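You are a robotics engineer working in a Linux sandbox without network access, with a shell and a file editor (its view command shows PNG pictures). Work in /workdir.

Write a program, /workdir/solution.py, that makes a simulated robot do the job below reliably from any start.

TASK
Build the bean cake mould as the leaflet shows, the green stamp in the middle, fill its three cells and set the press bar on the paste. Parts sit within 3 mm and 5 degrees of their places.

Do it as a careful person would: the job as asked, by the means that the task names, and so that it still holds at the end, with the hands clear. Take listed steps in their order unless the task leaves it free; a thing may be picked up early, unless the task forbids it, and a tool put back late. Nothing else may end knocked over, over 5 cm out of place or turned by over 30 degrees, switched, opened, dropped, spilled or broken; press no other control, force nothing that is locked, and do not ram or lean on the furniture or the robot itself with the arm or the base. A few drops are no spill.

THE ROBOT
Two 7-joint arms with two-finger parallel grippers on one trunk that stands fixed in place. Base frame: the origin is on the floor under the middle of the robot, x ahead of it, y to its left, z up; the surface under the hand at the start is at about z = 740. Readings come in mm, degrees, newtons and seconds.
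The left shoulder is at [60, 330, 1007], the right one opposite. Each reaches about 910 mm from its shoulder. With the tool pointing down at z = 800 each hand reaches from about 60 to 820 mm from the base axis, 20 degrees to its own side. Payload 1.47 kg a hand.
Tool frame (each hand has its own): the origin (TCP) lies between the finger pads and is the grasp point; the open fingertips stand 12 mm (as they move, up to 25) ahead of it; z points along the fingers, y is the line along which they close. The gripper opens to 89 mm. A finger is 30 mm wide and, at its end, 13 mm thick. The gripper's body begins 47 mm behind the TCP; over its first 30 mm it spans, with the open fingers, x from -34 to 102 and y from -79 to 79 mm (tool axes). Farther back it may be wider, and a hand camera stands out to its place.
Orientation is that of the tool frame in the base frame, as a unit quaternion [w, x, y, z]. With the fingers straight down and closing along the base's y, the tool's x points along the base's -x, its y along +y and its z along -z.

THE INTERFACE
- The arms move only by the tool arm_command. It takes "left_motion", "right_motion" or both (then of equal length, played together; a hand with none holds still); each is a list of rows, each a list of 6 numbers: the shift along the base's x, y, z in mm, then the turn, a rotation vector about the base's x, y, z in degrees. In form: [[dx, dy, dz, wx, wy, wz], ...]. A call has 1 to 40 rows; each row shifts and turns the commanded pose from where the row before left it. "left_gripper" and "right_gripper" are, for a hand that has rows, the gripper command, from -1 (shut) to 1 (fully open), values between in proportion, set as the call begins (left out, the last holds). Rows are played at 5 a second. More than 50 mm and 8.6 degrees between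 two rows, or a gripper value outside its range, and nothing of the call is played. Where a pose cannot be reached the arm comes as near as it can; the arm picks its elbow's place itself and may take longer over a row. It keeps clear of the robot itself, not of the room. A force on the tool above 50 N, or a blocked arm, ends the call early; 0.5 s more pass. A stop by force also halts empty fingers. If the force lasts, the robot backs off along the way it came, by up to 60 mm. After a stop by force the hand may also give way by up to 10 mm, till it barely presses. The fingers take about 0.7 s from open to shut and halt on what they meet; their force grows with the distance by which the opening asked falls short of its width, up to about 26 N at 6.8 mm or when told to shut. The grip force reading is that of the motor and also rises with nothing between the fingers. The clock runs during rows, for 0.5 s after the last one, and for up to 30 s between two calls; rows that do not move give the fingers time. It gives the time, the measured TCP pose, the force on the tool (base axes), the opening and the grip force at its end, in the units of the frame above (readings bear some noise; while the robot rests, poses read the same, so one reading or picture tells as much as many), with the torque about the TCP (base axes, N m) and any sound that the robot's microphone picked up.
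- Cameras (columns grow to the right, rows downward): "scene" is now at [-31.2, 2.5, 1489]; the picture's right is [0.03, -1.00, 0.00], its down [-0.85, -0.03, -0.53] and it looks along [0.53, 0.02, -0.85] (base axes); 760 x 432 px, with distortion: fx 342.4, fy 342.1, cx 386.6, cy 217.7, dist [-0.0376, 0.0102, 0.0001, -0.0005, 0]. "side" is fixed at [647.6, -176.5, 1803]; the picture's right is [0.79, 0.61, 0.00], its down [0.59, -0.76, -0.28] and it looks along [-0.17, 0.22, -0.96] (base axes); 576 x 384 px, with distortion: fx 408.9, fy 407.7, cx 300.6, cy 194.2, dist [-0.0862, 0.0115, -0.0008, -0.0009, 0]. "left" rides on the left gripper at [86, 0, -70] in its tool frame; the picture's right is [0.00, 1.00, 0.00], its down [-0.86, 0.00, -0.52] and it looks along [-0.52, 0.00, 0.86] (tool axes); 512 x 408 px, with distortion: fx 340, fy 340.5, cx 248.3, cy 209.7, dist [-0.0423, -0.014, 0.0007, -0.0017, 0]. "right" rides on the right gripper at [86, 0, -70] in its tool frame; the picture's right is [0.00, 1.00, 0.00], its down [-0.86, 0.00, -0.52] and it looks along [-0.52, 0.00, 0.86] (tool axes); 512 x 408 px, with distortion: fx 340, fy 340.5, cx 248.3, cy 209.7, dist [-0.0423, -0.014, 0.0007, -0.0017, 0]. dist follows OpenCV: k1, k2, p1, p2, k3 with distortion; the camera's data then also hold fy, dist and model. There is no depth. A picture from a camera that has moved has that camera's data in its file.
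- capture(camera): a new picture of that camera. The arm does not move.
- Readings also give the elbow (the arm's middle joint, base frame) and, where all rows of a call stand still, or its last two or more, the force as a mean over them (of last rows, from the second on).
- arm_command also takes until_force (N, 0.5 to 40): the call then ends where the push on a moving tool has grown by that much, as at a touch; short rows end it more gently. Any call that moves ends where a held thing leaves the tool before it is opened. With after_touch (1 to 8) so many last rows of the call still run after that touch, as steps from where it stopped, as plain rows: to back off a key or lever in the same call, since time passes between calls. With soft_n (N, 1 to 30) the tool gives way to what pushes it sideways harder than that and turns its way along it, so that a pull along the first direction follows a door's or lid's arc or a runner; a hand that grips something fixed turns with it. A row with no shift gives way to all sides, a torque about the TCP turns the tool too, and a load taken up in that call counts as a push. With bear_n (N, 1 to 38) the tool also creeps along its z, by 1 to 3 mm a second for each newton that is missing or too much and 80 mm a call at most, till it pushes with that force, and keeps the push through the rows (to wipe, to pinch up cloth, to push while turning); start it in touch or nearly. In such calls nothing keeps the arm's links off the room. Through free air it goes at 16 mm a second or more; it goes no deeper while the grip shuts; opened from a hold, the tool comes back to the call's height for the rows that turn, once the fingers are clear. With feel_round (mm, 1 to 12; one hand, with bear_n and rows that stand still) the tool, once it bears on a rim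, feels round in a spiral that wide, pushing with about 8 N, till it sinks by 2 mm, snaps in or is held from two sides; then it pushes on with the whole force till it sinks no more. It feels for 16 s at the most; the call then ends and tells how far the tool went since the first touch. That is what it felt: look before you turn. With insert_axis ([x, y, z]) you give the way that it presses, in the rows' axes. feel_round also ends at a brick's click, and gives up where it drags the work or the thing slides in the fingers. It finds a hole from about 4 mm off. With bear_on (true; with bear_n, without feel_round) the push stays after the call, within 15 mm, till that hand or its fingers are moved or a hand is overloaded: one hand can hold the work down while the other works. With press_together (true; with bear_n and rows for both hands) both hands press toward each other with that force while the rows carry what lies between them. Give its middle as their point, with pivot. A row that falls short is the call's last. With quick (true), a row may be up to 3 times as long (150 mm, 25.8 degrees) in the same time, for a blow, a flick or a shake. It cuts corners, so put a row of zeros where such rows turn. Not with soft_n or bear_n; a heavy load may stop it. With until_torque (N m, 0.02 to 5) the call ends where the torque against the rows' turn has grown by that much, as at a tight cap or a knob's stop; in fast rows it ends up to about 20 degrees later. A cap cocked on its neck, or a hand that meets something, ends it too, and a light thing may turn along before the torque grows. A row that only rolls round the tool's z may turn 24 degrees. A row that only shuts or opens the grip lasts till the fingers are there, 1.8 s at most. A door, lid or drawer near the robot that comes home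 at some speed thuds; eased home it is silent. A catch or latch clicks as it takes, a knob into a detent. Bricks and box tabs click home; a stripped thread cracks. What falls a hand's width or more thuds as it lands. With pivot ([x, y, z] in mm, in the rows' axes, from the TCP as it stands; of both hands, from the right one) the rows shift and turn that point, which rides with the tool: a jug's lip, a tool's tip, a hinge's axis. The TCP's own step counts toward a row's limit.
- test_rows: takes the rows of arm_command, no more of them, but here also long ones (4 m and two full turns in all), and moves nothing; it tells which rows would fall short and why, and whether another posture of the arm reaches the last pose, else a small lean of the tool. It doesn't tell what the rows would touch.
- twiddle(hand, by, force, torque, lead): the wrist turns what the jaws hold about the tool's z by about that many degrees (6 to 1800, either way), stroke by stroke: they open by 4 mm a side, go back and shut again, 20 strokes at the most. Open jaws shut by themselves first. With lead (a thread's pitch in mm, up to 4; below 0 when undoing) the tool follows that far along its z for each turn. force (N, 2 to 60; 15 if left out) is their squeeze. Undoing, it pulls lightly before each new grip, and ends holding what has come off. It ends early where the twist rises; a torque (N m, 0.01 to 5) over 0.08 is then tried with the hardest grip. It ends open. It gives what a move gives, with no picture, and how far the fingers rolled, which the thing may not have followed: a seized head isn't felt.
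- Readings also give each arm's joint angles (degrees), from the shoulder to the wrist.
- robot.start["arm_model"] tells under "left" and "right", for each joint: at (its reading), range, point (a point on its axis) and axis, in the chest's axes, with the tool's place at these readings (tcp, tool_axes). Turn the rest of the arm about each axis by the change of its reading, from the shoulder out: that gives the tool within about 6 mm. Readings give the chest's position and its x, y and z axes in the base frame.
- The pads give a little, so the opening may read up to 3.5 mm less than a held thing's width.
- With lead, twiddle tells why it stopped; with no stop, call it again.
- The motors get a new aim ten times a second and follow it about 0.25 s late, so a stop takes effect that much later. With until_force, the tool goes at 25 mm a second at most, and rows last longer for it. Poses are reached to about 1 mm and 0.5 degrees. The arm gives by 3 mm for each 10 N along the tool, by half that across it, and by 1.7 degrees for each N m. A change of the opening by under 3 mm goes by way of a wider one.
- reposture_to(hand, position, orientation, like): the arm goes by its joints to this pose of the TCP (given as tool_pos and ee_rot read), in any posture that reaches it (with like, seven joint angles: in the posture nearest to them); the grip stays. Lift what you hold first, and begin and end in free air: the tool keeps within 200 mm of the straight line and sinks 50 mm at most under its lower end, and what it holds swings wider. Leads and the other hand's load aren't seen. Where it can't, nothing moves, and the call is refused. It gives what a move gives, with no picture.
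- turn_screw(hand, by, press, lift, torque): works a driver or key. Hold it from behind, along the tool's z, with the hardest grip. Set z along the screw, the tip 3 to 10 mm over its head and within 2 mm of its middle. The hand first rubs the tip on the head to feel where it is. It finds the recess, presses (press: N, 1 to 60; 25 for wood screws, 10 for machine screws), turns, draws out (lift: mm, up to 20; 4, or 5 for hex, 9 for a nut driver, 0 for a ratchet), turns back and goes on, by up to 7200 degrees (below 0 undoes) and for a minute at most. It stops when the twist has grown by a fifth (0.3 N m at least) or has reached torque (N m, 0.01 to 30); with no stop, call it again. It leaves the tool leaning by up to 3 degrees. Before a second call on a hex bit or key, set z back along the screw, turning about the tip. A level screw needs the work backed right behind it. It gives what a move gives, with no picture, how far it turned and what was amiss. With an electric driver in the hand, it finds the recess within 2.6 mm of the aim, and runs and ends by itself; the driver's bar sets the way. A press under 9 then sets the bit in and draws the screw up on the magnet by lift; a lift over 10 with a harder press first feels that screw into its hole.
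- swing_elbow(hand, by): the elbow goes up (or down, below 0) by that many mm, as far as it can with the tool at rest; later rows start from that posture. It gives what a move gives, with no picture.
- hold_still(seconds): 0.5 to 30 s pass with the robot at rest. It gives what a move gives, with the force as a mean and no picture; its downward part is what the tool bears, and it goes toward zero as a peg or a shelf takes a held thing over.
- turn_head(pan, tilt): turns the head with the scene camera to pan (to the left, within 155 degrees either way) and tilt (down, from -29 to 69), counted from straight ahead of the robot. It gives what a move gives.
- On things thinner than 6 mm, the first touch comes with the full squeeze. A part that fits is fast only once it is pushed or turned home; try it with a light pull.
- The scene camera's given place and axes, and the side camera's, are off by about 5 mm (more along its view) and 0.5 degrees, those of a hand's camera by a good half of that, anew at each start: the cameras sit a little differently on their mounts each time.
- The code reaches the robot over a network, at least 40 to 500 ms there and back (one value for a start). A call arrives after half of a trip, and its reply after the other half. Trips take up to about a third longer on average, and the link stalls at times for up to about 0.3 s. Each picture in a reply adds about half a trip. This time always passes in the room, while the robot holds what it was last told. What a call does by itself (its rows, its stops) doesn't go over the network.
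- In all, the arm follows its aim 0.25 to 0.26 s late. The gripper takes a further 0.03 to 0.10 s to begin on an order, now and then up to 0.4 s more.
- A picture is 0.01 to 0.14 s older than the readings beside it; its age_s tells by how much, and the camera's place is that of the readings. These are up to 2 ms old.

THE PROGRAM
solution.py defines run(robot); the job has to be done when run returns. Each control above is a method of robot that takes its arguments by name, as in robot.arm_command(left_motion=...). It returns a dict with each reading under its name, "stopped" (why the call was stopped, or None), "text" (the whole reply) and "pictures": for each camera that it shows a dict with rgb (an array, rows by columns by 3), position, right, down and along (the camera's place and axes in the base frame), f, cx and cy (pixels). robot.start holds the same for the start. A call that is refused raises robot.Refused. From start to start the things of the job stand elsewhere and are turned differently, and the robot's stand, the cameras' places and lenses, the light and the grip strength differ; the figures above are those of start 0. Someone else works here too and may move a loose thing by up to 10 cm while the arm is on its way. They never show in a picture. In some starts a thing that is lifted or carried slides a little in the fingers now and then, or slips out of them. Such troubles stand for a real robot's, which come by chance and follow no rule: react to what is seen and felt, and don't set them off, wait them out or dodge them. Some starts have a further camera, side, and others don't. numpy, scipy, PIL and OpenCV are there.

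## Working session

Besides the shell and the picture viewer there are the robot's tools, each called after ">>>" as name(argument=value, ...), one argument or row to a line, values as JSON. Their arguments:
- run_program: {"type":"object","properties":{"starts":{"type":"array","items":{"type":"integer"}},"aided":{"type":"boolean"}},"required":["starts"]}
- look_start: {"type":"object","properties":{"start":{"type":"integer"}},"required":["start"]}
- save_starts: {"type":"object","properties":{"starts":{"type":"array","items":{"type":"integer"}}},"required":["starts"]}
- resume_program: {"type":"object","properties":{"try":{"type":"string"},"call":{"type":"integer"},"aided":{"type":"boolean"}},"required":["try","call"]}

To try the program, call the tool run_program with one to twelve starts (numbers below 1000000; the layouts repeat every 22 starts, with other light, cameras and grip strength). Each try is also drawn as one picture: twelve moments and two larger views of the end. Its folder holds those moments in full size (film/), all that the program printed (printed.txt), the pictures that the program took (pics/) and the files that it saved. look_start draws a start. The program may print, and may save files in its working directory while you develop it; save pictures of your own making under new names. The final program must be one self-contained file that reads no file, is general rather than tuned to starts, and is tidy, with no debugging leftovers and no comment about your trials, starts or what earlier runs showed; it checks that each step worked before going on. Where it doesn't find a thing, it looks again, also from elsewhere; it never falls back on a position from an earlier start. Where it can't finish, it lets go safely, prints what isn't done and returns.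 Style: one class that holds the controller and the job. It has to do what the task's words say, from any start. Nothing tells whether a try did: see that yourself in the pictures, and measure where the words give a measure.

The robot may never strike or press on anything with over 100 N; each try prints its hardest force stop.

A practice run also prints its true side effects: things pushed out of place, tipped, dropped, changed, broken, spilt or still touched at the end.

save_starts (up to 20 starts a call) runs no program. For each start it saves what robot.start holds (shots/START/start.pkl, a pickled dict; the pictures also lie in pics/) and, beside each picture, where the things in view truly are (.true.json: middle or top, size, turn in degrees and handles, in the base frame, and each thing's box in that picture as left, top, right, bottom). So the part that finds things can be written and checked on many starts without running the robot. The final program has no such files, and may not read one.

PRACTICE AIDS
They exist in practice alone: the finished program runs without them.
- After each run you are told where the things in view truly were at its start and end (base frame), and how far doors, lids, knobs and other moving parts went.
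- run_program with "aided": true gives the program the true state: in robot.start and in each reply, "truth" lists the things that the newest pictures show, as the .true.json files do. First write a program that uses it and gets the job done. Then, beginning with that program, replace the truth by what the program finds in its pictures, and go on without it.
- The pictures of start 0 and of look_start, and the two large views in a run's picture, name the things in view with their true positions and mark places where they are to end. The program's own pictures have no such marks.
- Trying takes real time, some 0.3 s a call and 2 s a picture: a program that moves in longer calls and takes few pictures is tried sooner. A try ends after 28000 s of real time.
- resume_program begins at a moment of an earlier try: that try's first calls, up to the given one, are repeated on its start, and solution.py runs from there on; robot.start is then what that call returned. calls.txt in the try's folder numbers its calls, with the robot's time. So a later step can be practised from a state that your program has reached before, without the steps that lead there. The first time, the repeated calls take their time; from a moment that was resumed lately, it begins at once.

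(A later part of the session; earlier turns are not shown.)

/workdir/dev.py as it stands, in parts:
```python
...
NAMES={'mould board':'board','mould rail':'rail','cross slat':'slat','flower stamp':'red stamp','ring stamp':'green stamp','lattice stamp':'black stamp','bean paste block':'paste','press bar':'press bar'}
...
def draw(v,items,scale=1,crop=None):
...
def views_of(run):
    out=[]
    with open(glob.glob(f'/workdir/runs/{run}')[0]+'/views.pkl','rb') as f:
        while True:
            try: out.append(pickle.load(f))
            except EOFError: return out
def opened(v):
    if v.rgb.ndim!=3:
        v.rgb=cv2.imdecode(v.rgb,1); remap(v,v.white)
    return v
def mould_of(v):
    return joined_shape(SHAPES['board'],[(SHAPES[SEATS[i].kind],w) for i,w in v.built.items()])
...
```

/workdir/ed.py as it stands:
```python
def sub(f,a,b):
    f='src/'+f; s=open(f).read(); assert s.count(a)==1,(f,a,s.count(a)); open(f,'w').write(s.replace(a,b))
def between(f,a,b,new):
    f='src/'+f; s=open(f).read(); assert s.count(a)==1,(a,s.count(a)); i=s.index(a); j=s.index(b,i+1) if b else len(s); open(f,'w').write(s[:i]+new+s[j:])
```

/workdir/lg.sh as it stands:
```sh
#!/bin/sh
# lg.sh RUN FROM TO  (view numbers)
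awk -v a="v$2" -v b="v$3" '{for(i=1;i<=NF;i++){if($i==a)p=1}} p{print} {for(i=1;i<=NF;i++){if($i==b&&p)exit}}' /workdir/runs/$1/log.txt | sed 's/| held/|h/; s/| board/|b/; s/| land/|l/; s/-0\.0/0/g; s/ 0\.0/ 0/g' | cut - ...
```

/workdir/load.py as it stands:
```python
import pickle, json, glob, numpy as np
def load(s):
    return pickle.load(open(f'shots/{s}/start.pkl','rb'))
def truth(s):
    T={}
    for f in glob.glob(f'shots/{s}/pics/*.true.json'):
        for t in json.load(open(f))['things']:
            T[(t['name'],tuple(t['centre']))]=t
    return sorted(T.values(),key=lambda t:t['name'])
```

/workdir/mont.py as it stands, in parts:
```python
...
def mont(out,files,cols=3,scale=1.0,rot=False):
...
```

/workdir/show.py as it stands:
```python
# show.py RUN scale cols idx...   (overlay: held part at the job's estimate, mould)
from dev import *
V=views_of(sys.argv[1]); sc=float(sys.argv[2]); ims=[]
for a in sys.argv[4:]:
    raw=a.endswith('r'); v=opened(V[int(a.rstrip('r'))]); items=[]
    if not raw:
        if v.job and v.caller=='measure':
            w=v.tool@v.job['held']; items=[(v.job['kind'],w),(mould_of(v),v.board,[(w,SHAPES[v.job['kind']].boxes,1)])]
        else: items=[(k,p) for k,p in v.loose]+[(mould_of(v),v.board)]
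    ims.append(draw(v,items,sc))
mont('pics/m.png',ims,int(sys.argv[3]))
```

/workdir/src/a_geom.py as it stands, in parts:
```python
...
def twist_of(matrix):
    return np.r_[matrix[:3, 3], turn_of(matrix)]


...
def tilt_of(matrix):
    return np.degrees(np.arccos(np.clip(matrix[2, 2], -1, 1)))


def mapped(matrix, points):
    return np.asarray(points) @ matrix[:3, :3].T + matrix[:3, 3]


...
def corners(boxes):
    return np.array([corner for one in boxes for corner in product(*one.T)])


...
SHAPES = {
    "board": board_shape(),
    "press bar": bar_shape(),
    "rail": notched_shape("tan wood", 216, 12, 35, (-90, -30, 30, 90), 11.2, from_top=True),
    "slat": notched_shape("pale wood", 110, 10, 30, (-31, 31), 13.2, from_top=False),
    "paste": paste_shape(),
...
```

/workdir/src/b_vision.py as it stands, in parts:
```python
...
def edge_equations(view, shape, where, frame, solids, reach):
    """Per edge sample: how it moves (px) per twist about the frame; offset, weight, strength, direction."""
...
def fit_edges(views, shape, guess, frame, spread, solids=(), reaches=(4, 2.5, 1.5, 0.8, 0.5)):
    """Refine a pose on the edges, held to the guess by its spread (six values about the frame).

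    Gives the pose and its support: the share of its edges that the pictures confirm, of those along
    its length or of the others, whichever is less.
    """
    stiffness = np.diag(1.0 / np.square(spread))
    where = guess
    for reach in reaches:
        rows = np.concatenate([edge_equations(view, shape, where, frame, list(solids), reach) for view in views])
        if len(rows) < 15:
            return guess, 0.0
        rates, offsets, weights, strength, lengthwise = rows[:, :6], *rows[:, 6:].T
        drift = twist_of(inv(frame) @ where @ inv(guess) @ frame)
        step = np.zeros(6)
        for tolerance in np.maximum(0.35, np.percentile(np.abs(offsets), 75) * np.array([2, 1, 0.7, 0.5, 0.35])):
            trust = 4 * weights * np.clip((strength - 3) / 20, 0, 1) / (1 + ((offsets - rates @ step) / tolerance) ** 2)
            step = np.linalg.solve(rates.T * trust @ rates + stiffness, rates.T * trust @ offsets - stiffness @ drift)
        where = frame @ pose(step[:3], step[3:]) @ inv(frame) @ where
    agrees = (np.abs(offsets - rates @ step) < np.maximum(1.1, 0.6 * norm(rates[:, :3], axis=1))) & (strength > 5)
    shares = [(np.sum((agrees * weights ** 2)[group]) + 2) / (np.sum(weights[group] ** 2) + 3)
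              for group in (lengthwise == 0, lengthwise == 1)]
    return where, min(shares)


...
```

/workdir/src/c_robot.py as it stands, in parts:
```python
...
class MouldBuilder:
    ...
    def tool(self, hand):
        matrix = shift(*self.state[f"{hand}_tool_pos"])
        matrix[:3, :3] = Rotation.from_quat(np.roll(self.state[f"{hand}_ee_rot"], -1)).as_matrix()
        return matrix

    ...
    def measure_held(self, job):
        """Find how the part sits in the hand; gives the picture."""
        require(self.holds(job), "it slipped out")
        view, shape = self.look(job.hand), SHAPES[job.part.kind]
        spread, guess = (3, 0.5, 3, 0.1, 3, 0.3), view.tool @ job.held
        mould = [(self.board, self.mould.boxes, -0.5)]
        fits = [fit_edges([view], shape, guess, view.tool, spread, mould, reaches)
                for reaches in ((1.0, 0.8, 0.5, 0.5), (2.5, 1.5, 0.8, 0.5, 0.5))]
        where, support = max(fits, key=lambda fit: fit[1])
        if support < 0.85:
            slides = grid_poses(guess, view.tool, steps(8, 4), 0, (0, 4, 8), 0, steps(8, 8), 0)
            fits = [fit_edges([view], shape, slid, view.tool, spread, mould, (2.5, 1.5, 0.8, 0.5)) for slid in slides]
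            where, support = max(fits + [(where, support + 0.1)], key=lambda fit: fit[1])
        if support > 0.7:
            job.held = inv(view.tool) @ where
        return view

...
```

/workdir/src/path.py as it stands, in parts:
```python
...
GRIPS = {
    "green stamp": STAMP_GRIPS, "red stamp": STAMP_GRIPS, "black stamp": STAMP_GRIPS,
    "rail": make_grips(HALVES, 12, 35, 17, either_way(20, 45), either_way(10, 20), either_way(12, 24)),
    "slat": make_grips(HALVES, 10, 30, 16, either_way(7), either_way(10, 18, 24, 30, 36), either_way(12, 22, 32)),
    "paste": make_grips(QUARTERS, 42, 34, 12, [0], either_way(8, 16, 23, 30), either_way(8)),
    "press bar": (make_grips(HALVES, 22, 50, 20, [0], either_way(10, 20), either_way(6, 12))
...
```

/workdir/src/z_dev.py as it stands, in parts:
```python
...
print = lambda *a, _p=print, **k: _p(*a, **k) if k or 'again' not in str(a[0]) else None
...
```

View /workdir/runs/018_start37/film.png

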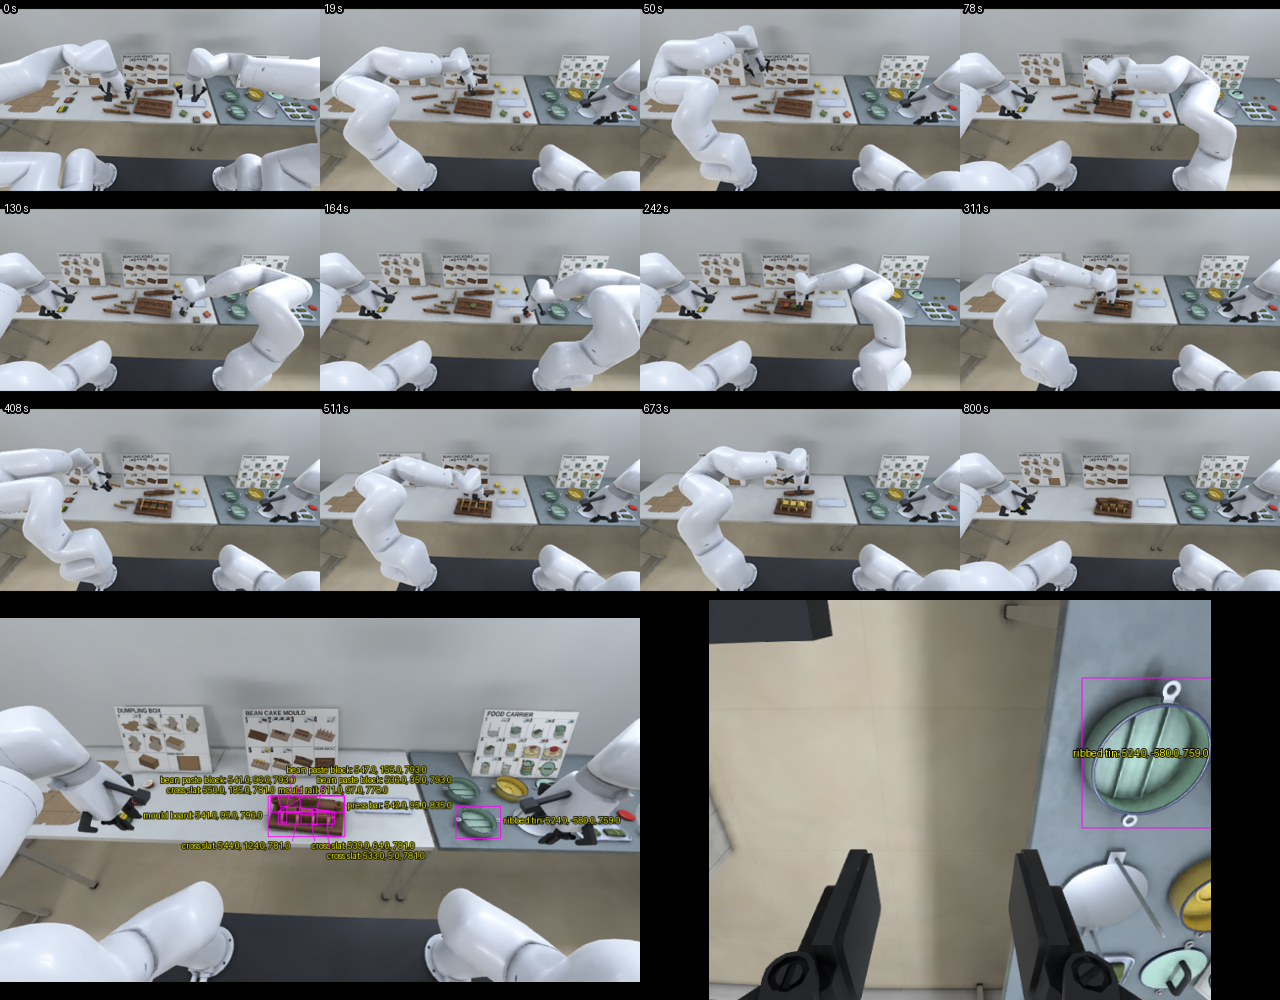

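```bash
cd /workdir && export OMP_NUM_THREADS=1 && ./lg.sh 018_start37 108 125; echo; ./lg.sh 018_start40 111 130; python3 show.py 018_start37 1 4 108 109 110 111 112 113 114 115 116 117 118 119
```

```text
  SEATED #326 v108 0.4 -0.5 sup 0.53
TAKE paste right #326 v108 t=621 at 818 -105 739 11 cost 24.7 tilt 23 cant 0 cam 11 tool tilt 23
  refind True -0.7 0.3 -0.1 0.1 sup 0.97
  refind True 0 -0.2 0 -0.6 sup 0.91
  refind True 0.1 0.1 0.1 -0.1 sup 0.97
  took True #335 v111 open 42.0 held 0.3 0 -0.1 0 0 0
  meas #339 v112 off -11.5 -1.3 41.9 0.1 11.0 0.1 |h -5.6 -0.2 9.8 0 -10.9 0 sup 0.90x47 |b 0.2 0.6 -0.1 -0.1 0.80 |l -0.2 0.9 0.2 0 F -1 0 -1
  meas #341 v113 off 0.6 0.3 34.4 0 -0.1 0 |h -5.7 -0.2 9.8 0 -10.8 0.1 sup 0.85x2 |b 0 -0.2 -0.1 0 0.79 |l 0.2 1.1 0.8 -0.1 F 0 -1 0
  meas #343 v114 off 0.3 -0.3 22.4 0 -0.1 0 |h -5.8 0 10.0 0 -10.8 0.1 sup 0.80x47 |b 0 0.1 -0.1 0 0.82 |l 0.1 1.0 0.7 0 F -0 -1 -0
  meas #346 v115 off -0.9 0 -1.8 0 -2.2 -0.1 |h -10.5 0.5 12.4 0 -8.7 0.1 sup 0.93x47 |b -0.1 0.1 -0.1 0 0.90 |l 0.3 0.4 0 0 F 0 -1 -0
  centred 0 -0.2 -0.1 -2.0 0 -2.3 -0.2
  NOT SEATED #349 v116 4.5 1.9 0 0 0 2.4
TAKE paste left #349 v116 t=661 at 534 40 776 87 cost 9.5 tilt 0 cant 0 cam 87 tool tilt 0
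  refind False 0 0 0 0 sup 0.49
  SETBACK it is no longer there #355 v117 last 534 40 36 board -55 2
  recheck False 0 0 0 0 sup 0.59
  FOUND #367 v120 536 38 61 yaw -5 tilt 36 true 535 38 61 yaw 85 tilt 35
TAKE paste left #367 v120 t=696 at 537 48 788 -5 cost 17.7 tilt 16 cant 0 cam -95 tool tilt 20
  refind True -0.5 -0.5 0.2 0.4 sup 0.93
  refind True 0.1 -0.3 0 -0.2 sup 0.95
  refind True -0.1 0 -0.3 0.1 sup 0.88
  took True #375 v123 open 42.1 held 0 0 0.6 0 0 0
  meas #379 v124 off 0.6 0.1 54.1 -0.8 0 0.1 |h -1.5 0.1 0.5 0 0.9 0 sup 0.97x2 |b -0.1 0.2 0 0 0.88 |l 0.9 -0.4 -0.3 0 F -0 0 -1
  meas #381 v125 off 0.3 0.6 34.8 -0.1 0 0.1 |h -1.4 0.1 0.6 0 0.7 -0.1 sup 0.97x2 |b 0.1 0.1 0.2 0 0.94 |l 0 0.1 -0.1 -0.1 F 0 0 -1

  SEATED #338 v111 0.2 0.2 sup 0.97
TAKE paste right #338 v111 t=602 at 721 -27 740 36 cost 24.4 tilt 23 cant 0 cam 36 tool tilt 23
  refind True 0 -0.3 -0.9 -0.2 sup 0.97
  refind True -0.1 -0.1 0.6 -0.1 sup 0.93
  refind True 0.1 -0.2 -0.2 -0.1 sup 0.97
  refind True 0.1 -0.1 0.2 0 sup 0.97
  took True #349 v115 open 42.4 held 0.5 0 0 0 0 0
  meas #353 v116 off -8.0 0.1 45.8 0 8.5 -0.2 |h -3.5 0.5 7.7 0 -8.8 0 sup 0.87x47 |b 0 0.4 -0.2 0 0.86 |l 0.4 -0.9 -0.6 0.2 F -0 1 -0
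  meas #355 v117 off -0.9 0.1 34.7 -0.1 1.8 -0.3 |h -2.8 0.6 8.1 0 -10.7 0.2 sup 0.87x2 |b -0.3 0 0 0 0.85 |l 0.2 -0.7 0.1 0.1 F -0 1 -0
  meas #357 v118 off -1.8 -0.1 22.9 0.1 1.4 -0.3 |h -2.3 0.7 8.2 0 -11.9 0 sup 0.87x2 |b 0.4 0 0.3 0.1 0.83 |l 0.1 -0.4 -0.1 0.4 F 1 -1 -0
  meas #360 v119 off -1.2 -0.2 6.8 -0.2 -0.1 0 |h -1.8 0.5 7.9 0 -11.9 0.2 sup 0.90x2 |b -0.2 0 -0.5 0.1 0.79 |l -1.3 0.2 -0.9 -0.3 F -0 -0 -0
  meas #362 v120 off -1.4 0.3 23.4 -0.2 -0.1 0 |h -1.9 0.6 8.0 0 -11.9 0.2 sup 0.91x2 |b 0.4 -0.2 0 0 0.79 |l -0.5 -0.3 -1.0 -0.1 F 0 -0 0
  meas #365 v121 off -0.6 0.2 8.1 -0.2 1.0 0.1 |h -0.3 0.5 7.3 0 -13.0 0.1 sup 0.93x2 |b -0.3 0.4 0 0 0.79 |l -1.0 -0.4 -0.9 -0.2 F -0 -0 1
  meas #367 v122 off -0.3 0.7 23.3 0 0.5 0 |h -0.3 0.5 7.5 0 -13.4 0.1 sup 0.90x2 |b 0 -0.2 -0.3 -0.1 0.80 |l -0.2 -0.3 -0.4 0 F -0 -0 -0
  meas #370 v123 off -0.5 0.4 7.2 -0.1 0 0.2 |h -0.2 0.5 7.5 0 -13.7 0.1 sup 0.90x2 |b 0.2 0 0.2 0 0.73 |l -0.5 0 -0.5 -0.2 F -0 -1 0
  meas #372 v124 off -0.3 -0.1 22.6 -0.1 -0.2 0.2 |h -0.3 0.6 7.6 0 -13.4 0.1 sup 0.90x2 |b -0.1 0 -0.2 0 0.81 |l -1.0 0.6 -0.3 -0.2 F -0 0 0
  meas #375 v125 off -0.4 1.2 7.1 -0.1 -0.1 0.2 |h -0.2 0.5 7.4 0 -13.6 0 sup 0.86x2 |b 0.2 0 0.1 0 0.76 |l -0.7 -0.5 -0.6 -0.2 F -1 -0 0
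  SETBACK it does not go in #375 v125 last 504 -28 42 board -60 1
  inhand #379 v126 -0.5 0.5 7.1 0 -12.0 0 sup 0.80
  recheck True 7.0 1.1 2.0 0.1 sup 0.97
  FOUND #393 v129 571 -413 16 yaw 1 tilt 0 true 571 -413 17 yaw 92 tilt 0
TAKE paste right #393 v129 t=685 at 572 -413 739 1 cost 12.0 tilt 0 cant 0 cam 91 tool tilt 0
  refind True -0.4 0.1 -0.1 0.6 sup 0.95
  refind True 0.4 -0.2 0.9 -0.2 sup 0.93
  refind True -0.1 -0.3 -0.3 -0.2 sup 0.90
  took True #401 v132 open 41.9 held -0.1 0 0.8 0 0 0
  meas #405 v133 off -0.3 0.9 68.9 0.3 0.2 0 |h 0 0.1 1.0 0 0.2 -0.1 sup 0.97x2 |b -0.5 0.3 -0.2 0 0.77 |l 0.1 -0.4 -0.8 0 F -0 1 -1
  meas #407 v134 off -0.4 -0.2 34.9 0.2 0.3 0.1 |h 0 0.1 1.0 0 0.2 -0.1 sup 0.97x2 |b 0.4 -0.6 0 -0.1 0.76 |l 0.3 0.4 0.1 0 F -1 -0 0
  meas #409 v135 off -0.7 0.2 22.1 0.3 0 0 |h 0 0.1 0.9 0 0.2 -0.1 sup 0.97x2 |b -0.2 0 0.6 0.1 0.77 |l -0.3 -0.1 0.3 -0.1 F 0 0 -1
  meas #412 v136 off -0.3 1.5 1.2 0.3 0.1 0.3 |h 0.2 0.2 0.7 0 0 -0.2 sup 0.95x2 |b -0.4 -0.2 -0.1 -0.2 0.78 |l 0.5 -0.8 -0.4 0 F 0 -0 -0
  centred 3 -0.2 0.2 1.2 0.2 0 -0.1
  SEATED #418 v137 -0.9 0.5 sup 0.12
TAKE press bar left #418 v137 t=722 at 633 20 740 92 cost 0.1 tilt 0 cant 0 cam 92 tool tilt 0
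  refind True 1.1 -0.1 -0.1 -0.1 sup 0.81
  refind True -0.7 -0.2 -0.1 0 sup 0.81
  refind True -0.9 -0.1 -0.1 0 sup 0.86
  took True #429 v140 open 22.1 held -1.5 0 -0.2 0 0 0
  meas #433 v141 off -0.4 -1.0 47.8 0 -0.1 0.3 |h -1.9 -0.1 0.8 0 0.1 0 sup 0.92x2 |b -0.6 -0.1 1.6 -0.1 0.70 |l -0.5 1.0 -0.3 -0.1 F -1 -0 -2
  meas #435 v142 off 0.8 0.3 56.8 0 -0.1 0.3 |h -1.9 -0.1 0.8 0.1 0.2 0 sup 0.92x2 |b 0.3 -0.2 0.3 0 0.79 |l 0.4 0.4 -0.2 -0.3 F 0 -0 -2
  meas #437 v143 off 1.3 -0.5 45.2 0.1 -0.1 0.3 |h -2.0 0 0.8 0.1 0.2 0 sup 0.90x2 |b 0 0 0.1 0 0.72 |l 1.2 0.7 -0.3 -0.3 F -1 1 -2
  meas #440 v144 off -0.5 -0.2 -0.6 0 -0.3 0.2 |h -2.0 0 0.9 0.1 0.1 0 sup 0.91x2 |b -0.1 -0.1 -0.7 0 0.76 |l -0.2 0.5 -1.9 -0.3 F 0 1 2
  SEATED #443 v145 -0.6 0.2 sup 0.89
```

View /workdir/pics/m.png

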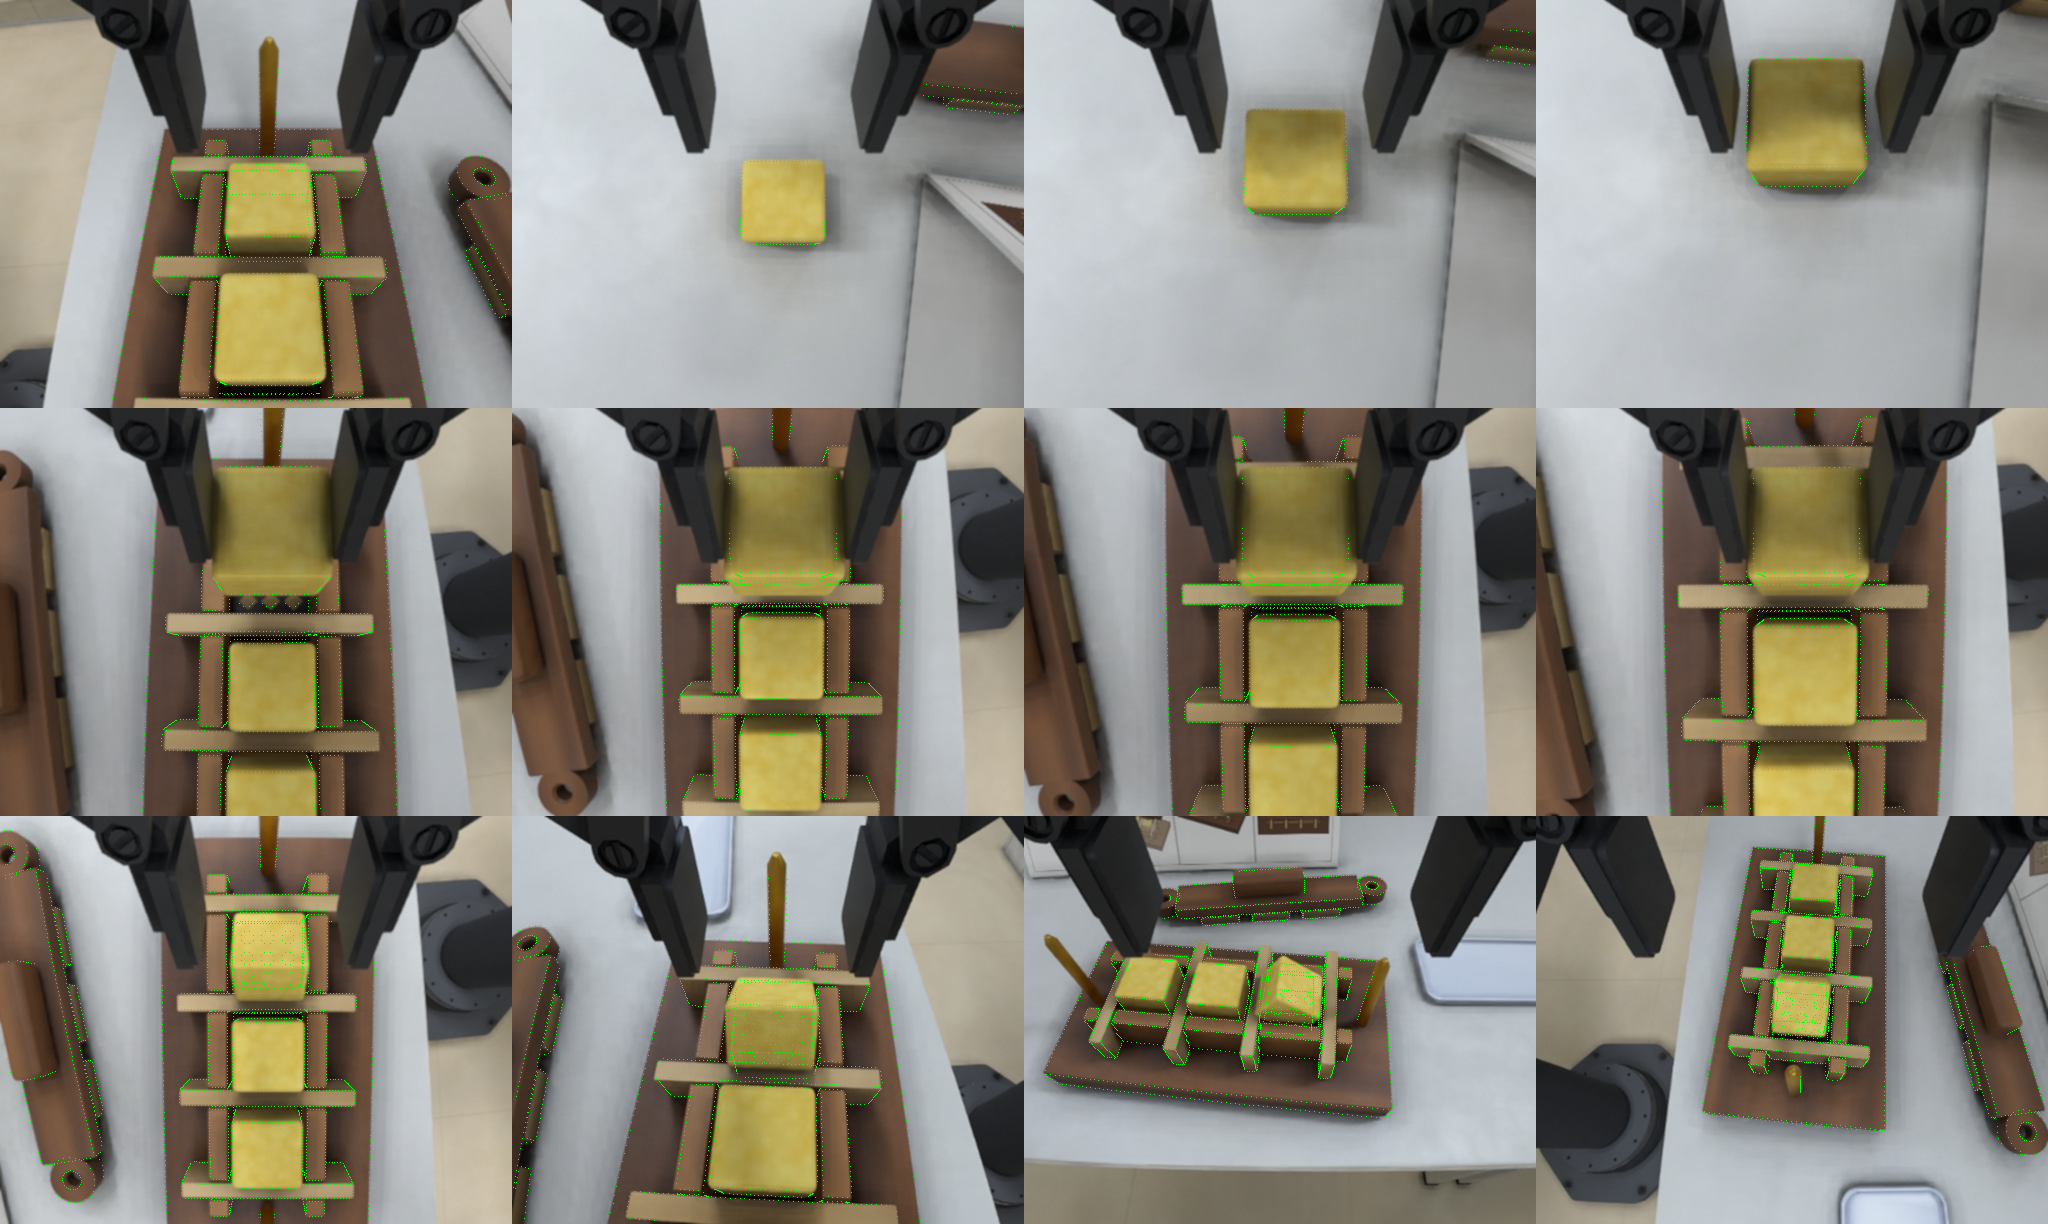

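```bash
cd /workdir && export OMP_NUM_THREADS=1 && cat dev.py && cat > t21.py <<'EOF'
from dev import *
np.set_printoptions(precision=1,suppress=True,linewidth=200)
ims=[]
for run,i in (('018_start37',112),('018_start40',116),('018_start41',34),('018_start38',63)):
    V=views_of(run); v=opened(V[i]); j=v.job; shape=SHAPES[j['kind']]
    guess=v.tool@j['held']; mould=[(v.board,mould_of(v).boxes,-0.5)]
    spread=(3,0.5,3,0.1,3,0.3)
    for reaches in ((1.0,0.8,0.5,0.5),(2.5,1.5,0.8,0.5,0.5)):
        w,s=fit_edges([v],shape,guess,v.tool,spread,mould,reaches)
        rows=edge_equations(v,shape,w,v.tool,mould,0.5)
        ag=(np.abs(rows[:,6])<1.1)&(rows[:,8]>5)
        print(run,i,twist_of(inv(v.tool)@w@inv(j['held'])),round(s,2),[(round(x,2),int((np.abs(rows[:,7]-x)<0.05).sum()),int(ag[np.abs(rows[:,7]-x)<0.05].sum())) for x in (1.0,0.5,0.18)],len(rows))
    w,s=fit_edges([v],shape,guess,v.tool,spread,mould,(1.0,0.8,0.5,0.5))
    im=draw(v,[(j['kind'],w)],3); ims.append(im[0:750,400:1150])
mont('pics/m.png',ims,2)
EOF
python3 t21.py
```

```text
import pickle,glob,sys,time,numpy as np,cv2
np.set_printoptions(precision=2,suppress=True,linewidth=200)
exec(''.join(open('/workdir/src/'+f).read() for f in ('a_geom.py','b_vision.py','path.py')),globals())
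from mont import mont
import load
NAMES={'mould board':'board','mould rail':'rail','cross slat':'slat','flower stamp':'red stamp','ring stamp':'green stamp','lattice stamp':'black stamp','bean paste block':'paste','press bar':'press bar'}
LEAFLET_BOXES=LEAFLET.boxes
def remap(v,white=None):
    v.rgb=v.rgb.astype(np.float32)
    w=white_of(v.rgb)
    if w is None: w=white
    d=(v.given[2,3]-TABLE_Z-15)/max(0.5,-v.given[2,2])
    v.maps=colour_maps(v.rgb,w,v.focal[0]/max(d,100)); v.white=w
    return v
def survey(s):
    d=glob.glob(f'/workdir/runs/00[678]_start{s}')[0]
    views,T,b=pickle.load(open(d+'/views.pkl','rb'))
    views={k:remap(v,np.full(3,180.)) for k,v in views.items() if v is not None}
    TT={}
    for t in T+load.truth(s): TT[t['name'],tuple(np.round(t['centre'],0))]=t
    return views,list(TT.values()),b
def tpose(t):
    c=np.array(t['centre'],float); c[2]-=t['size'][2]/2
    return pose(c,(0,0,t['yaw']))
def draw(v,items,scale=1,crop=None):
    im=cv2.resize(np.clip(v.rgb,0,255).astype(np.uint8)[:,:,::-1],None,fx=scale,fy=scale,interpolation=cv2.INTER_CUBIC)
    allp=[]
    for shape,w,*rest in items:
        if isinstance(shape,str): shape=SHAPES[shape]
        p,*_=visible_edges(v,shape,w,v.hand+(rest[0] if rest else []))
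        if not len(p): continue
        px=(project(v,mapped(inv(v.pose)@w,p))[0]+0.5)*scale-0.5
        allp.append(px)
        for q in px: cv2.circle(im,tuple(np.round(q).astype(int)),0 if scale<3 else 1,(0,255,0) if shape.colour!='green' else (0,0,255),-1)
    if crop and allp:
        p=allp[0]; lo=np.maximum(p.min(0)-crop,0).astype(int); hi=(p.max(0)+crop).astype(int)
        im=im[lo[1]:hi[1],lo[0]:hi[0]]
    return im[::-1,::-1].copy()
def views_of(run):
    out=[]
    with open(glob.glob(f'/workdir/runs/{run}')[0]+'/views.pkl','rb') as f:
        while True:
            try: out.append(pickle.load(f))
            except EOFError: return out
def opened(v):
    if v.rgb.ndim!=3:
        v.rgb=cv2.imdecode(v.rgb,1); remap(v,v.white)
    return v
def mould_of(v):
    return joined_shape(SHAPES['board'],[(SHAPES[SEATS[i].kind],w) for i,w in v.built.items()])
def refit(make,p0,groups,free=None,iters=4,prior=None):
    """groups: list of [views(or (view,solids) pairs), pose, spread]; Gauss-Newton on shape parameters and poses."""
    p=np.array(p0,float); n=len(p)
    for it in range(iters):
        sh=make(*p); H=np.zeros((n,n)); g=np.zeros(n); ss=[]
        alt=[make(*(p+0.02*np.eye(n)[i])) for i in range(n)]
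        for G in groups:
            vs,w,spread,solids=G
            w,sup=fit_edges(vs,sh,w,w,spread,solids,reaches=(1.5,0.8,0.5)); G[1]=w
            A=[];B=[];y=[];W=[]
            for v in vs:
                rows=edge_equations(v,sh,w,w,list(solids),0.8)
                if not len(rows): continue
                pts=visible_edges(v,sh,w,v.hand+list(solids))[0]
                D=[]
                for a in alt:
                    q=visible_edges(v,a,w,v.hand+list(solids))[0]
                    d=q[None]-pts[:,None]; j=norm(d,axis=2).argmin(1); d=d[np.arange(len(pts)),j]
                    d[norm(d,axis=1)>0.1]=0
                    D.append((rows[:,:3]*d).sum(1)/0.02)
                A.append(rows[:,:6]);B.append(np.array(D).T);y.append(rows[:,6]);W.append(rows[:,7]*np.clip((rows[:,8]-3)/20,0,1)/(1+(rows[:,6]/0.6)**2))
            A,B,y,W=map(np.concatenate,(A,B,y,W))
            AA=A.T*W@A+np.diag(0.25/np.square(spread)); AB=A.T*W@B
            H+=B.T*W@B-AB.T@np.linalg.solve(AA,AB); g+=B.T*W@y-AB.T@np.linalg.solve(AA,A.T*W@y)
            ss.append((sup,np.sqrt(np.average(y**2,weights=W))))
        p=p+np.linalg.solve(H+0.5*np.eye(n),g)
    return p,np.sqrt(np.diag(inv(H+1e-6*np.eye(n))))*0.3,np.array(ss)
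018_start37 112 [ 0.8 -0.3 -0.3  0.   0.2 -0. ] 0.8 [(1.0, 66, 66), (0.5, 0, 0), (0.18, 18, 18)] 84
018_start37 112 [ 0.8 -0.3 -0.3  0.   0.2 -0. ] 0.8 [(1.0, 66, 66), (0.5, 0, 0), (0.18, 18, 18)] 84
018_start40 116 [ 0.   0.2  0.2 -0.   0.5  0.1] 0.67 [(1.0, 64, 64), (0.5, 0, 0), (0.18, 18, 18)] 82
018_start40 116 [ 0.   0.2  0.2 -0.   0.5  0.1] 0.67 [(1.0, 64, 64), (0.5, 0, 0), (0.18, 18, 18)] 82
018_start41 34 [ 0.2 -0.  -0.2 -0.  -0.3  0.1] 0.72 [(1.0, 55, 53), (0.5, 22, 21), (0.18, 0, 0)] 80
018_start41 34 [ 0.2  0.  -0.2 -0.  -0.3  0.1] 0.72 [(1.0, 55, 53), (0.5, 22, 21), (0.18, 0, 0)] 80
018_start38 63 [-0.3 -0.1  0.2 -0.  -0.2  0.1] 0.29 [(1.0, 51, 42), (0.5, 0, 0), (0.18, 0, 0)] 51
018_start38 63 [-0.3 -0.1  0.3 -0.  -0.1  0.1] 0.29 [(1.0, 51, 42), (0.5, 0, 0), (0.18, 0, 0)] 51
```

View /workdir/pics/m.png

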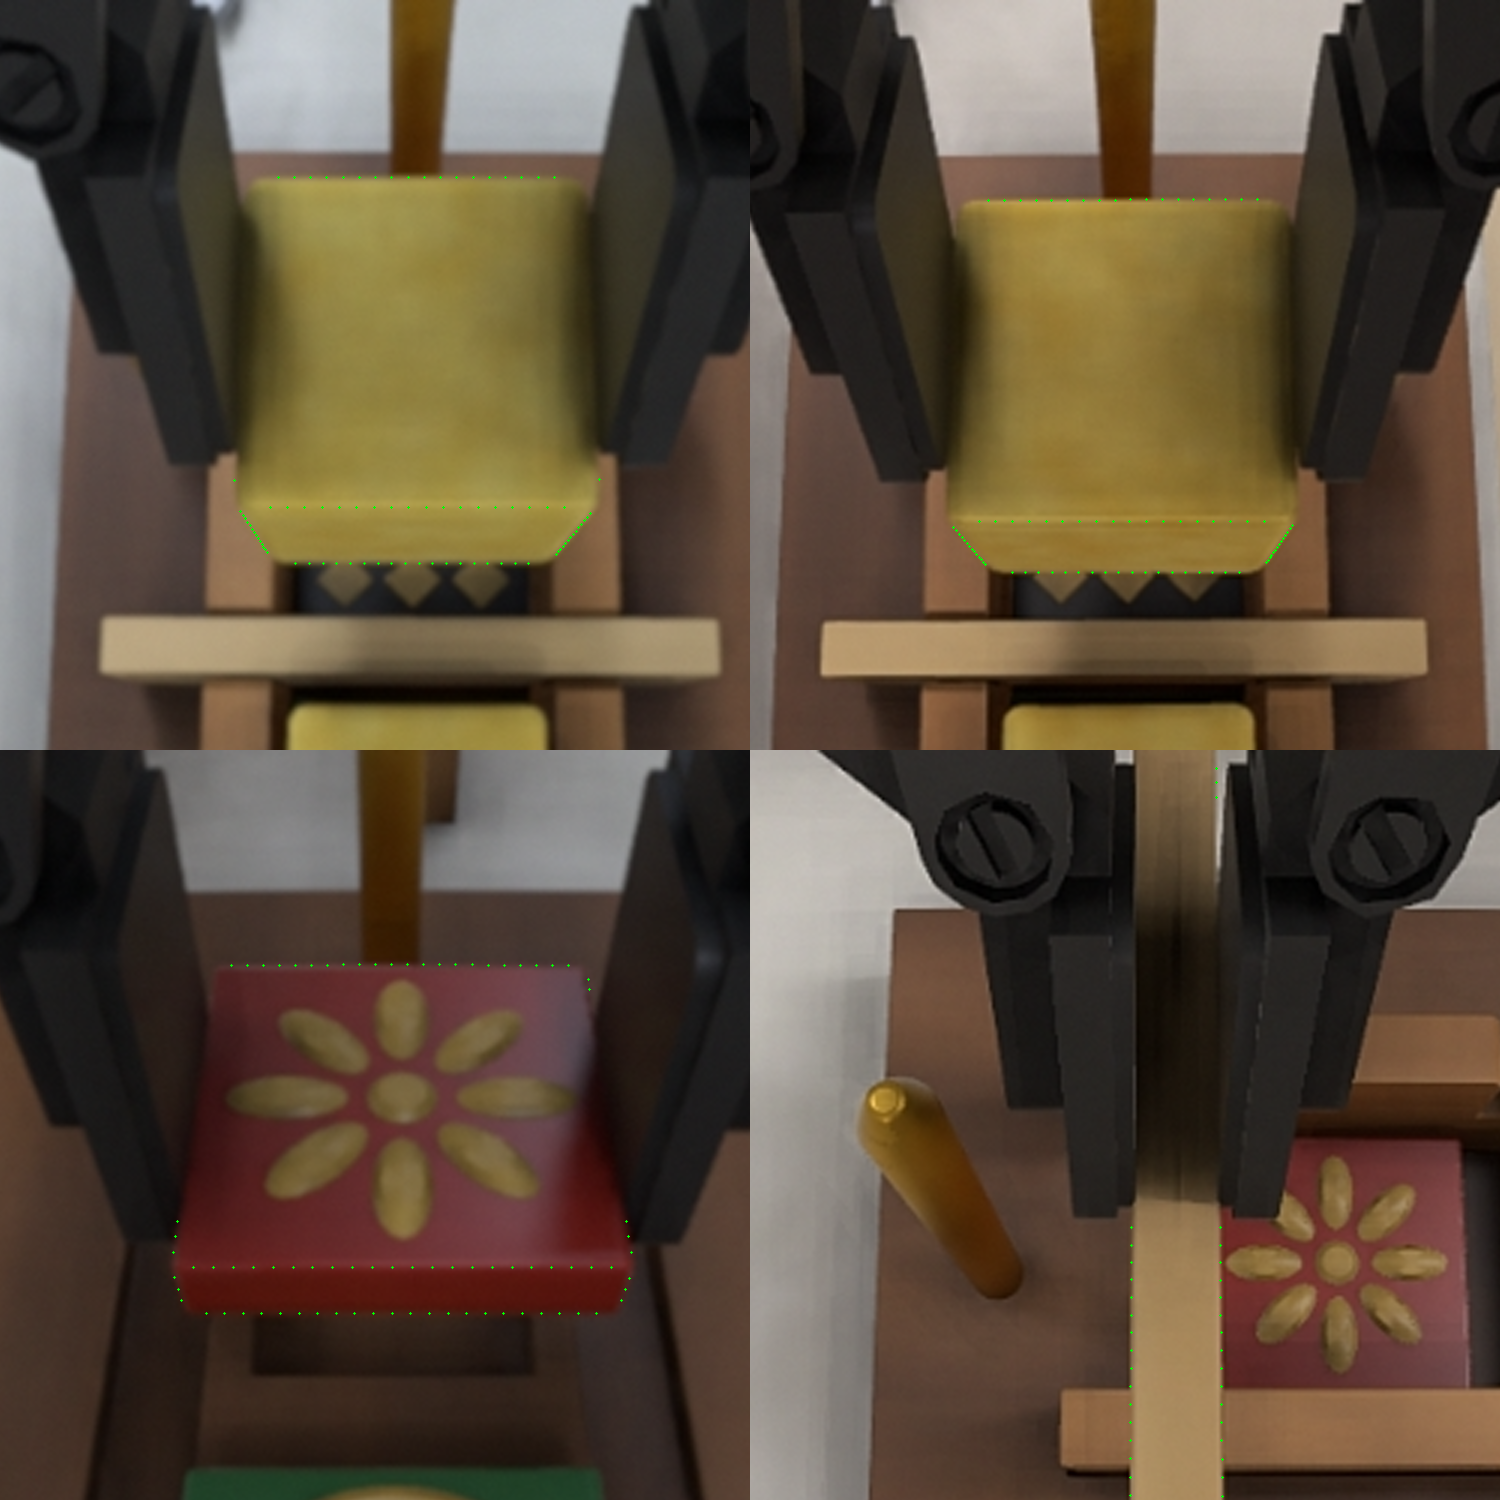

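```bash
cd /workdir && export OMP_NUM_THREADS=1 && cat > mkheld.py <<'EOF'
from dev import *
import os
seqs=[]
for d in sorted(glob.glob('runs/01[4578]_*')):
    run=os.path.basename(d); cur=[]
    for i,v in enumerate(views_of(run)):
        if v.caller in('measure','measure_held') and v.job and v.truth:
            if cur and (cur[-1][1].camera!=v.camera or cur[-1][0]!=i-1): seqs.append((run,cur)); cur=[]
            cur.append((i,v))
        elif cur: seqs.append((run,cur)); cur=[]
    if cur: seqs.append((run,cur))
pickle.dump(seqs,open('held.pkl','wb')); print(len(seqs),sum(len(s[1]) for s in seqs))
EOF
python3 mkheld.py
cat > th.py <<'EOF'
from dev import *
from multiprocessing import Pool
np.set_printoptions(precision=1,suppress=True,linewidth=200)
exec(open('src/c_robot.py').read())
seqs=pickle.load(open('held.pkl','rb'))
INV={v:k for k,v in NAMES.items()}
def one(a):
    run,seq=a; out=[]
    b=MouldBuilder.__new__(MouldBuilder); b.holds=lambda j:True
    j=seq[0][1].job; job=SimpleNamespace(held=j['held'].copy(),hand='x',part=SimpleNamespace(kind=j['kind'])); sh=SHAPES[j['kind']]
    for i,v in seq:
        v=opened(v); b.look=lambda h:v; b.board=v.board; b.mould=mould_of(v); old=job.held
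        b.measure_held(job)
        w=v.tool@job.held; pts=mapped(w,corners(sh.boxes)); c=mapped(w,(corners(sh.boxes).max(0)+corners(sh.boxes).min(0))/2)
        T=[t for t in v.truth if t['name']==INV[j['kind']]]
        if not T: continue
        t=min(T,key=lambda t:norm(c-t['centre']))
        if norm(c-t['centre'])>30: continue
        out.append((run,i,j['kind'],round(180-tilt_of(j['hold'])),c-t['centre'],tilt_of(w),t['tilt'],twist_of(job.held@inv(old))))
        v.rgb=v.maps=None
    return out
with Pool(2) as p: R=[r for o in p.map(one,seqs,4) for r in o]
pickle.dump(R,open('th_out.pkl','wb'))
for k in GRIPS:
    E=np.array([np.r_[r[4],r[5]-r[6]] for r in R if r[2]==k]); print(k,len(E),'median',np.median(E,0),'p95',np.percentile(np.abs(E),95,axis=0))
last=None
for r in R:
    if norm(r[4][:2])>2.6 or abs(r[4][2])>3.2 or abs(r[5]-r[6])>3:
        if last!=(r[0],r[1]-1): print(r[0],r[1],r[2],r[3],r[4],round(r[5]),r[6],r[7][[0,2,4]])
        last=(r[0],r[1])
print(sum(norm(r[4][:2])>2.6 or abs(r[4][2])>3.2 or abs(r[5]-r[6])>3 for r in R),'bad of',len(R))
EOF
time python3 th.py
```

```text
285 1205
green stamp 102 median [-0.  -0.1 -1.4  0.2] p95 [1.1 0.9 2.6 1. ]
red stamp 107 median [-0.1 -0.1 -1.2  0.2] p95 [0.8 0.9 2.4 1. ]
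black stamp 91 median [-0.1 -0.5 -1.6  0.2] p95 [0.8 1.5 3.1 0.6]
rail 245 median [ 0.1  0.1 -0.6  0.2] p95 [1.  1.  1.8 0.8]
slat 350 median [ 0.  -0.1 -0.7  0.2] p95 [1.2 1.  2.3 1.6]
paste 248 median [-0.1 -0.2 -0.6  0.1] p95 [  0.9   5.1   9.9 179.3]
press bar 62 median [ 0.1  0.1 -1.1  0.1] p95 [0.8 1.  2.6 0.6]
014_start22 19 green stamp 0 [ 1.1  0.  -3.6] 1 0 [-0.   0.6 -0.6]
014_start22 37 black stamp 0 [ 0.2 -0.5 -3.3] 0 0 [-0.1  0.1 -0.1]
014_start22 59 slat 24 [-0.6  0.8 -4.1] 4 0 [-7.9  1.5  4.1]
014_start24 36 black stamp 0 [ 7.1 -5.1 14.3] 0 0 [ 0.  0. -0.]
014_start25 43 rail 0 [-0.4  3.1 -0.1] 1 0 [-0.1 -0.  -0.8]
014_start25 104 paste 0 [-0.2 -0.5 -1.8] 5 2 [ 2.2  0.6 -4.9]
014_start25 109 paste 23 [  0.5  -7.5 -11. ] 12 1 [ -3.9   8.2 -11.3]
014_start26 38 black stamp 0 [ 0.1 -1.8 -3.3] 0 0 [-0.6  0.5 -0. ]
014_start27 75 slat 24 [-0.1 -0.3 -3.4] 1 0 [-1.2  2.7  1. ]
015_start28 130 paste 23 [ 1.8 -7.  -9.8] 12 1 [ -3.6   8.6 -11.9]
017_start31 166 paste 90 [ 0.4  0.1 -0.4] 50 130 [-1.   0.1  0.7]
017_start33 132 paste 90 [-0.4 -0.3  0.1] 57 123 [-0.   0.1  1. ]
017_start33 142 paste 90 [ 0.1  0.3 -0.5] 57 123 [0.  0.3 1. ]
017_start34 253 paste 90 [ 0.2 -0.  -0.4] 50 130 [-0.2  0.3 -0.8]
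017_start34 265 paste 0 [-0.3  0.5 -0.5] 0 180 [-0.1 -0.   0.2]
017_start35 58 rail 180 [ 0.8 -0.6 -0.7] 94 86 [-0.5 -0.2 -0.5]
017_start35 216 paste 0 [ 0.7 -0.4 -1.1] 0 179 [0.3 0.4 0.4]
018_start37 112 paste 23 [ -1.   -8.2 -12.3] 11 0 [ -5.9   9.8 -10.9]
018_start38 62 slat 24 [-5.5  0.1 -1.2] 1 0 [1.9 1.  0.7]
018_start38 92 slat 30 [ 1.4  0.5 -4.1] 0 1 [-0.3  1.1 -0.1]
018_start40 116 paste 23 [ 0.5 -5.8 -9.6] 8 1 [-3.9  7.7 -8.8]
018_start41 34 red stamp 0 [-0.5  2.9 -0.4] 8 0 [-6.7 -0.5  8.3]
77 bad of 1205
real	5m18.904s
user	9m17.327s
sys	0m11.734s
```

```bash
cd /workdir && export OMP_NUM_THREADS=1 && cat > e.py <<'EOF'
from ed import *
sub('b_vision.py','''    shares = [(np.sum((agrees * weights ** 2)[group]) + 2) / (np.sum(weights[group] ** 2) + 3)
              for group in (lengthwise == 0, lengthwise == 1)]
    return where, min(shares)''','''    confirmed_weight, all_weight = (np.bincount(lengthwise.astype(int), weights ** 2 * some, 2) for some in (agrees, 1))
    overall = confirmed_weight.sum() / (all_weight.sum() + 2)
    return where, np.min((confirmed_weight + 3 * overall) / (all_weight + 3))''')
sub('c_robot.py','''            where, support = max(fits + [(where, support + 0.1)], key=lambda fit: fit[1])
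''','''            where, support = max(fits + [(where, support + 0.05)],
                                 key=lambda fit: fit[1] - 0.01 * norm(twist_of(inv(guess) @ fit[0])))
''')
EOF
python3 e.py && time python3 th.py; ./lg.sh 018_start38 57 66; python3 show.py 018_start38 1 4 59 60 61 62 63 64 65 66
```

```text
green stamp 102 median [-0.  -0.1 -1.4  0.2] p95 [1.1 0.9 2.6 1. ]
red stamp 107 median [-0.1 -0.1 -1.2  0.3] p95 [0.8 0.8 2.4 0.9]
black stamp 91 median [-0.1 -0.5 -1.6  0.2] p95 [0.8 1.5 3.1 0.5]
rail 245 median [ 0.1  0.1 -0.6  0.2] p95 [1.  1.  1.8 0.8]
slat 350 median [ 0.  -0.1 -0.7  0.2] p95 [1.2 1.  2.4 1.7]
paste 248 median [-0.1 -0.1 -0.4  0.1] p95 [  0.9   0.9   1.7 179.4]
press bar 62 median [ 0.1  0.1 -1.1  0.1] p95 [0.8 1.  2.6 0.7]
014_start22 19 green stamp 0 [ 1.1  0.  -3.6] 1 0 [-0.   0.6 -0.6]
014_start22 37 black stamp 0 [ 0.2 -0.5 -3.3] 0 0 [-0.1  0.1 -0.1]
014_start22 59 slat 24 [-0.6  0.8 -4.1] 4 0 [-7.9  1.5  4.1]
014_start24 36 black stamp 0 [ 7.1 -5.1 14.3] 0 0 [ 0.  0. -0.]
014_start25 43 rail 0 [-0.4  3.1 -0.1] 1 0 [-0.1 -0.  -0.8]
014_start26 38 black stamp 0 [ 0.1 -1.8 -3.4] 0 0 [-0.6  0.5 -0.1]
014_start27 75 slat 24 [-0.1 -0.3 -3.4] 1 0 [-1.2  2.7  1. ]
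017_start31 166 paste 90 [ 0.4  0.1 -0.4] 50 130 [-1.   0.1  0.7]
017_start33 132 paste 90 [-0.4 -0.3  0.1] 57 123 [-0.   0.1  1. ]
017_start33 142 paste 90 [ 0.1  0.3 -0.5] 57 123 [0.  0.3 1. ]
017_start34 253 paste 90 [ 0.2 -0.  -0.4] 50 130 [-0.2  0.3 -0.8]
017_start34 265 paste 0 [-0.3  0.5 -0.5] 0 180 [-0.1 -0.   0.2]
017_start35 58 rail 180 [ 0.8 -0.6 -0.8] 94 86 [-0.4 -0.2 -0.5]
017_start35 216 paste 0 [ 0.7 -0.4 -1.1] 0 179 [0.3 0.4 0.4]
018_start38 62 slat 24 [-5.5  0.1 -1.2] 1 0 [1.9 1.  0.7]
018_start38 92 slat 30 [ 1.4  0.5 -4. ] 0 1 [-0.2  1.  -0.4]
50 bad of 1205
  SEATED #179 v57 -0.2 -0.7 sup 0.98
TAKE slat left #179 v57 t=346 at 487 146 740 2 cost 29.5 tilt 24 cant 0 cam -178 tool tilt 24
  refind True 0.7 0 0 0.5 sup 0.98
  refind True 0 -0.1 0 0.1 sup 0.91
  refind True -6.9 0 0 0 sup 0.96
  refind True 2.1 0.2 0 -0.1 sup 0.86
  took True #191 v61 open 9.8 held -1.2 0 0.3 0 0 0
  meas #195 v62 off -1.9 1.1 91.7 -0.1 0.8 0 |h 0.7 0 1.4 0 0.7 0 sup 0.86x2 |b 0.3 -0.5 0.1 -0.1 0.95 |l -1.0 1.4 -0.1 0.1 F 0 0 -0
  meas #197 v63 off 7.0 1.2 46.0 -0.1 -1.9 0 |h -3.9 0 -1.4 0 -1.1 0 sup 0.86x47 |b -0.2 0.2 -0.2 0 0.96 |l 0.2 1.6 -0.4 0.1 F 1 -0 -0
  meas #199 v64 off 0.1 0.4 33.3 0.1 0.8 -0.1 |h -4.4 0 -1.3 0 -0.1 0 sup 0.86x2 |b -0.1 -0.4 0.1 0 0.94 |l -0.2 0.9 -0.6 0 F 0 -0 -0
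  meas #202 v65 off 0.7 -0.8 -1.2 -0.1 0.9 -0.1 |h -4.8 -0.1 -0.7 0 0.6 0 sup 0.86x2 |b -0.2 0.1 -0.2 0 0.97 |l 0 -0.4 -2.5 0.1 F -1 2 4
  SEATED #205 v66 -1.2 0.8 sup 0.91
real	2m21.424s
user	4m8.568s
sys	0m12.746s
```

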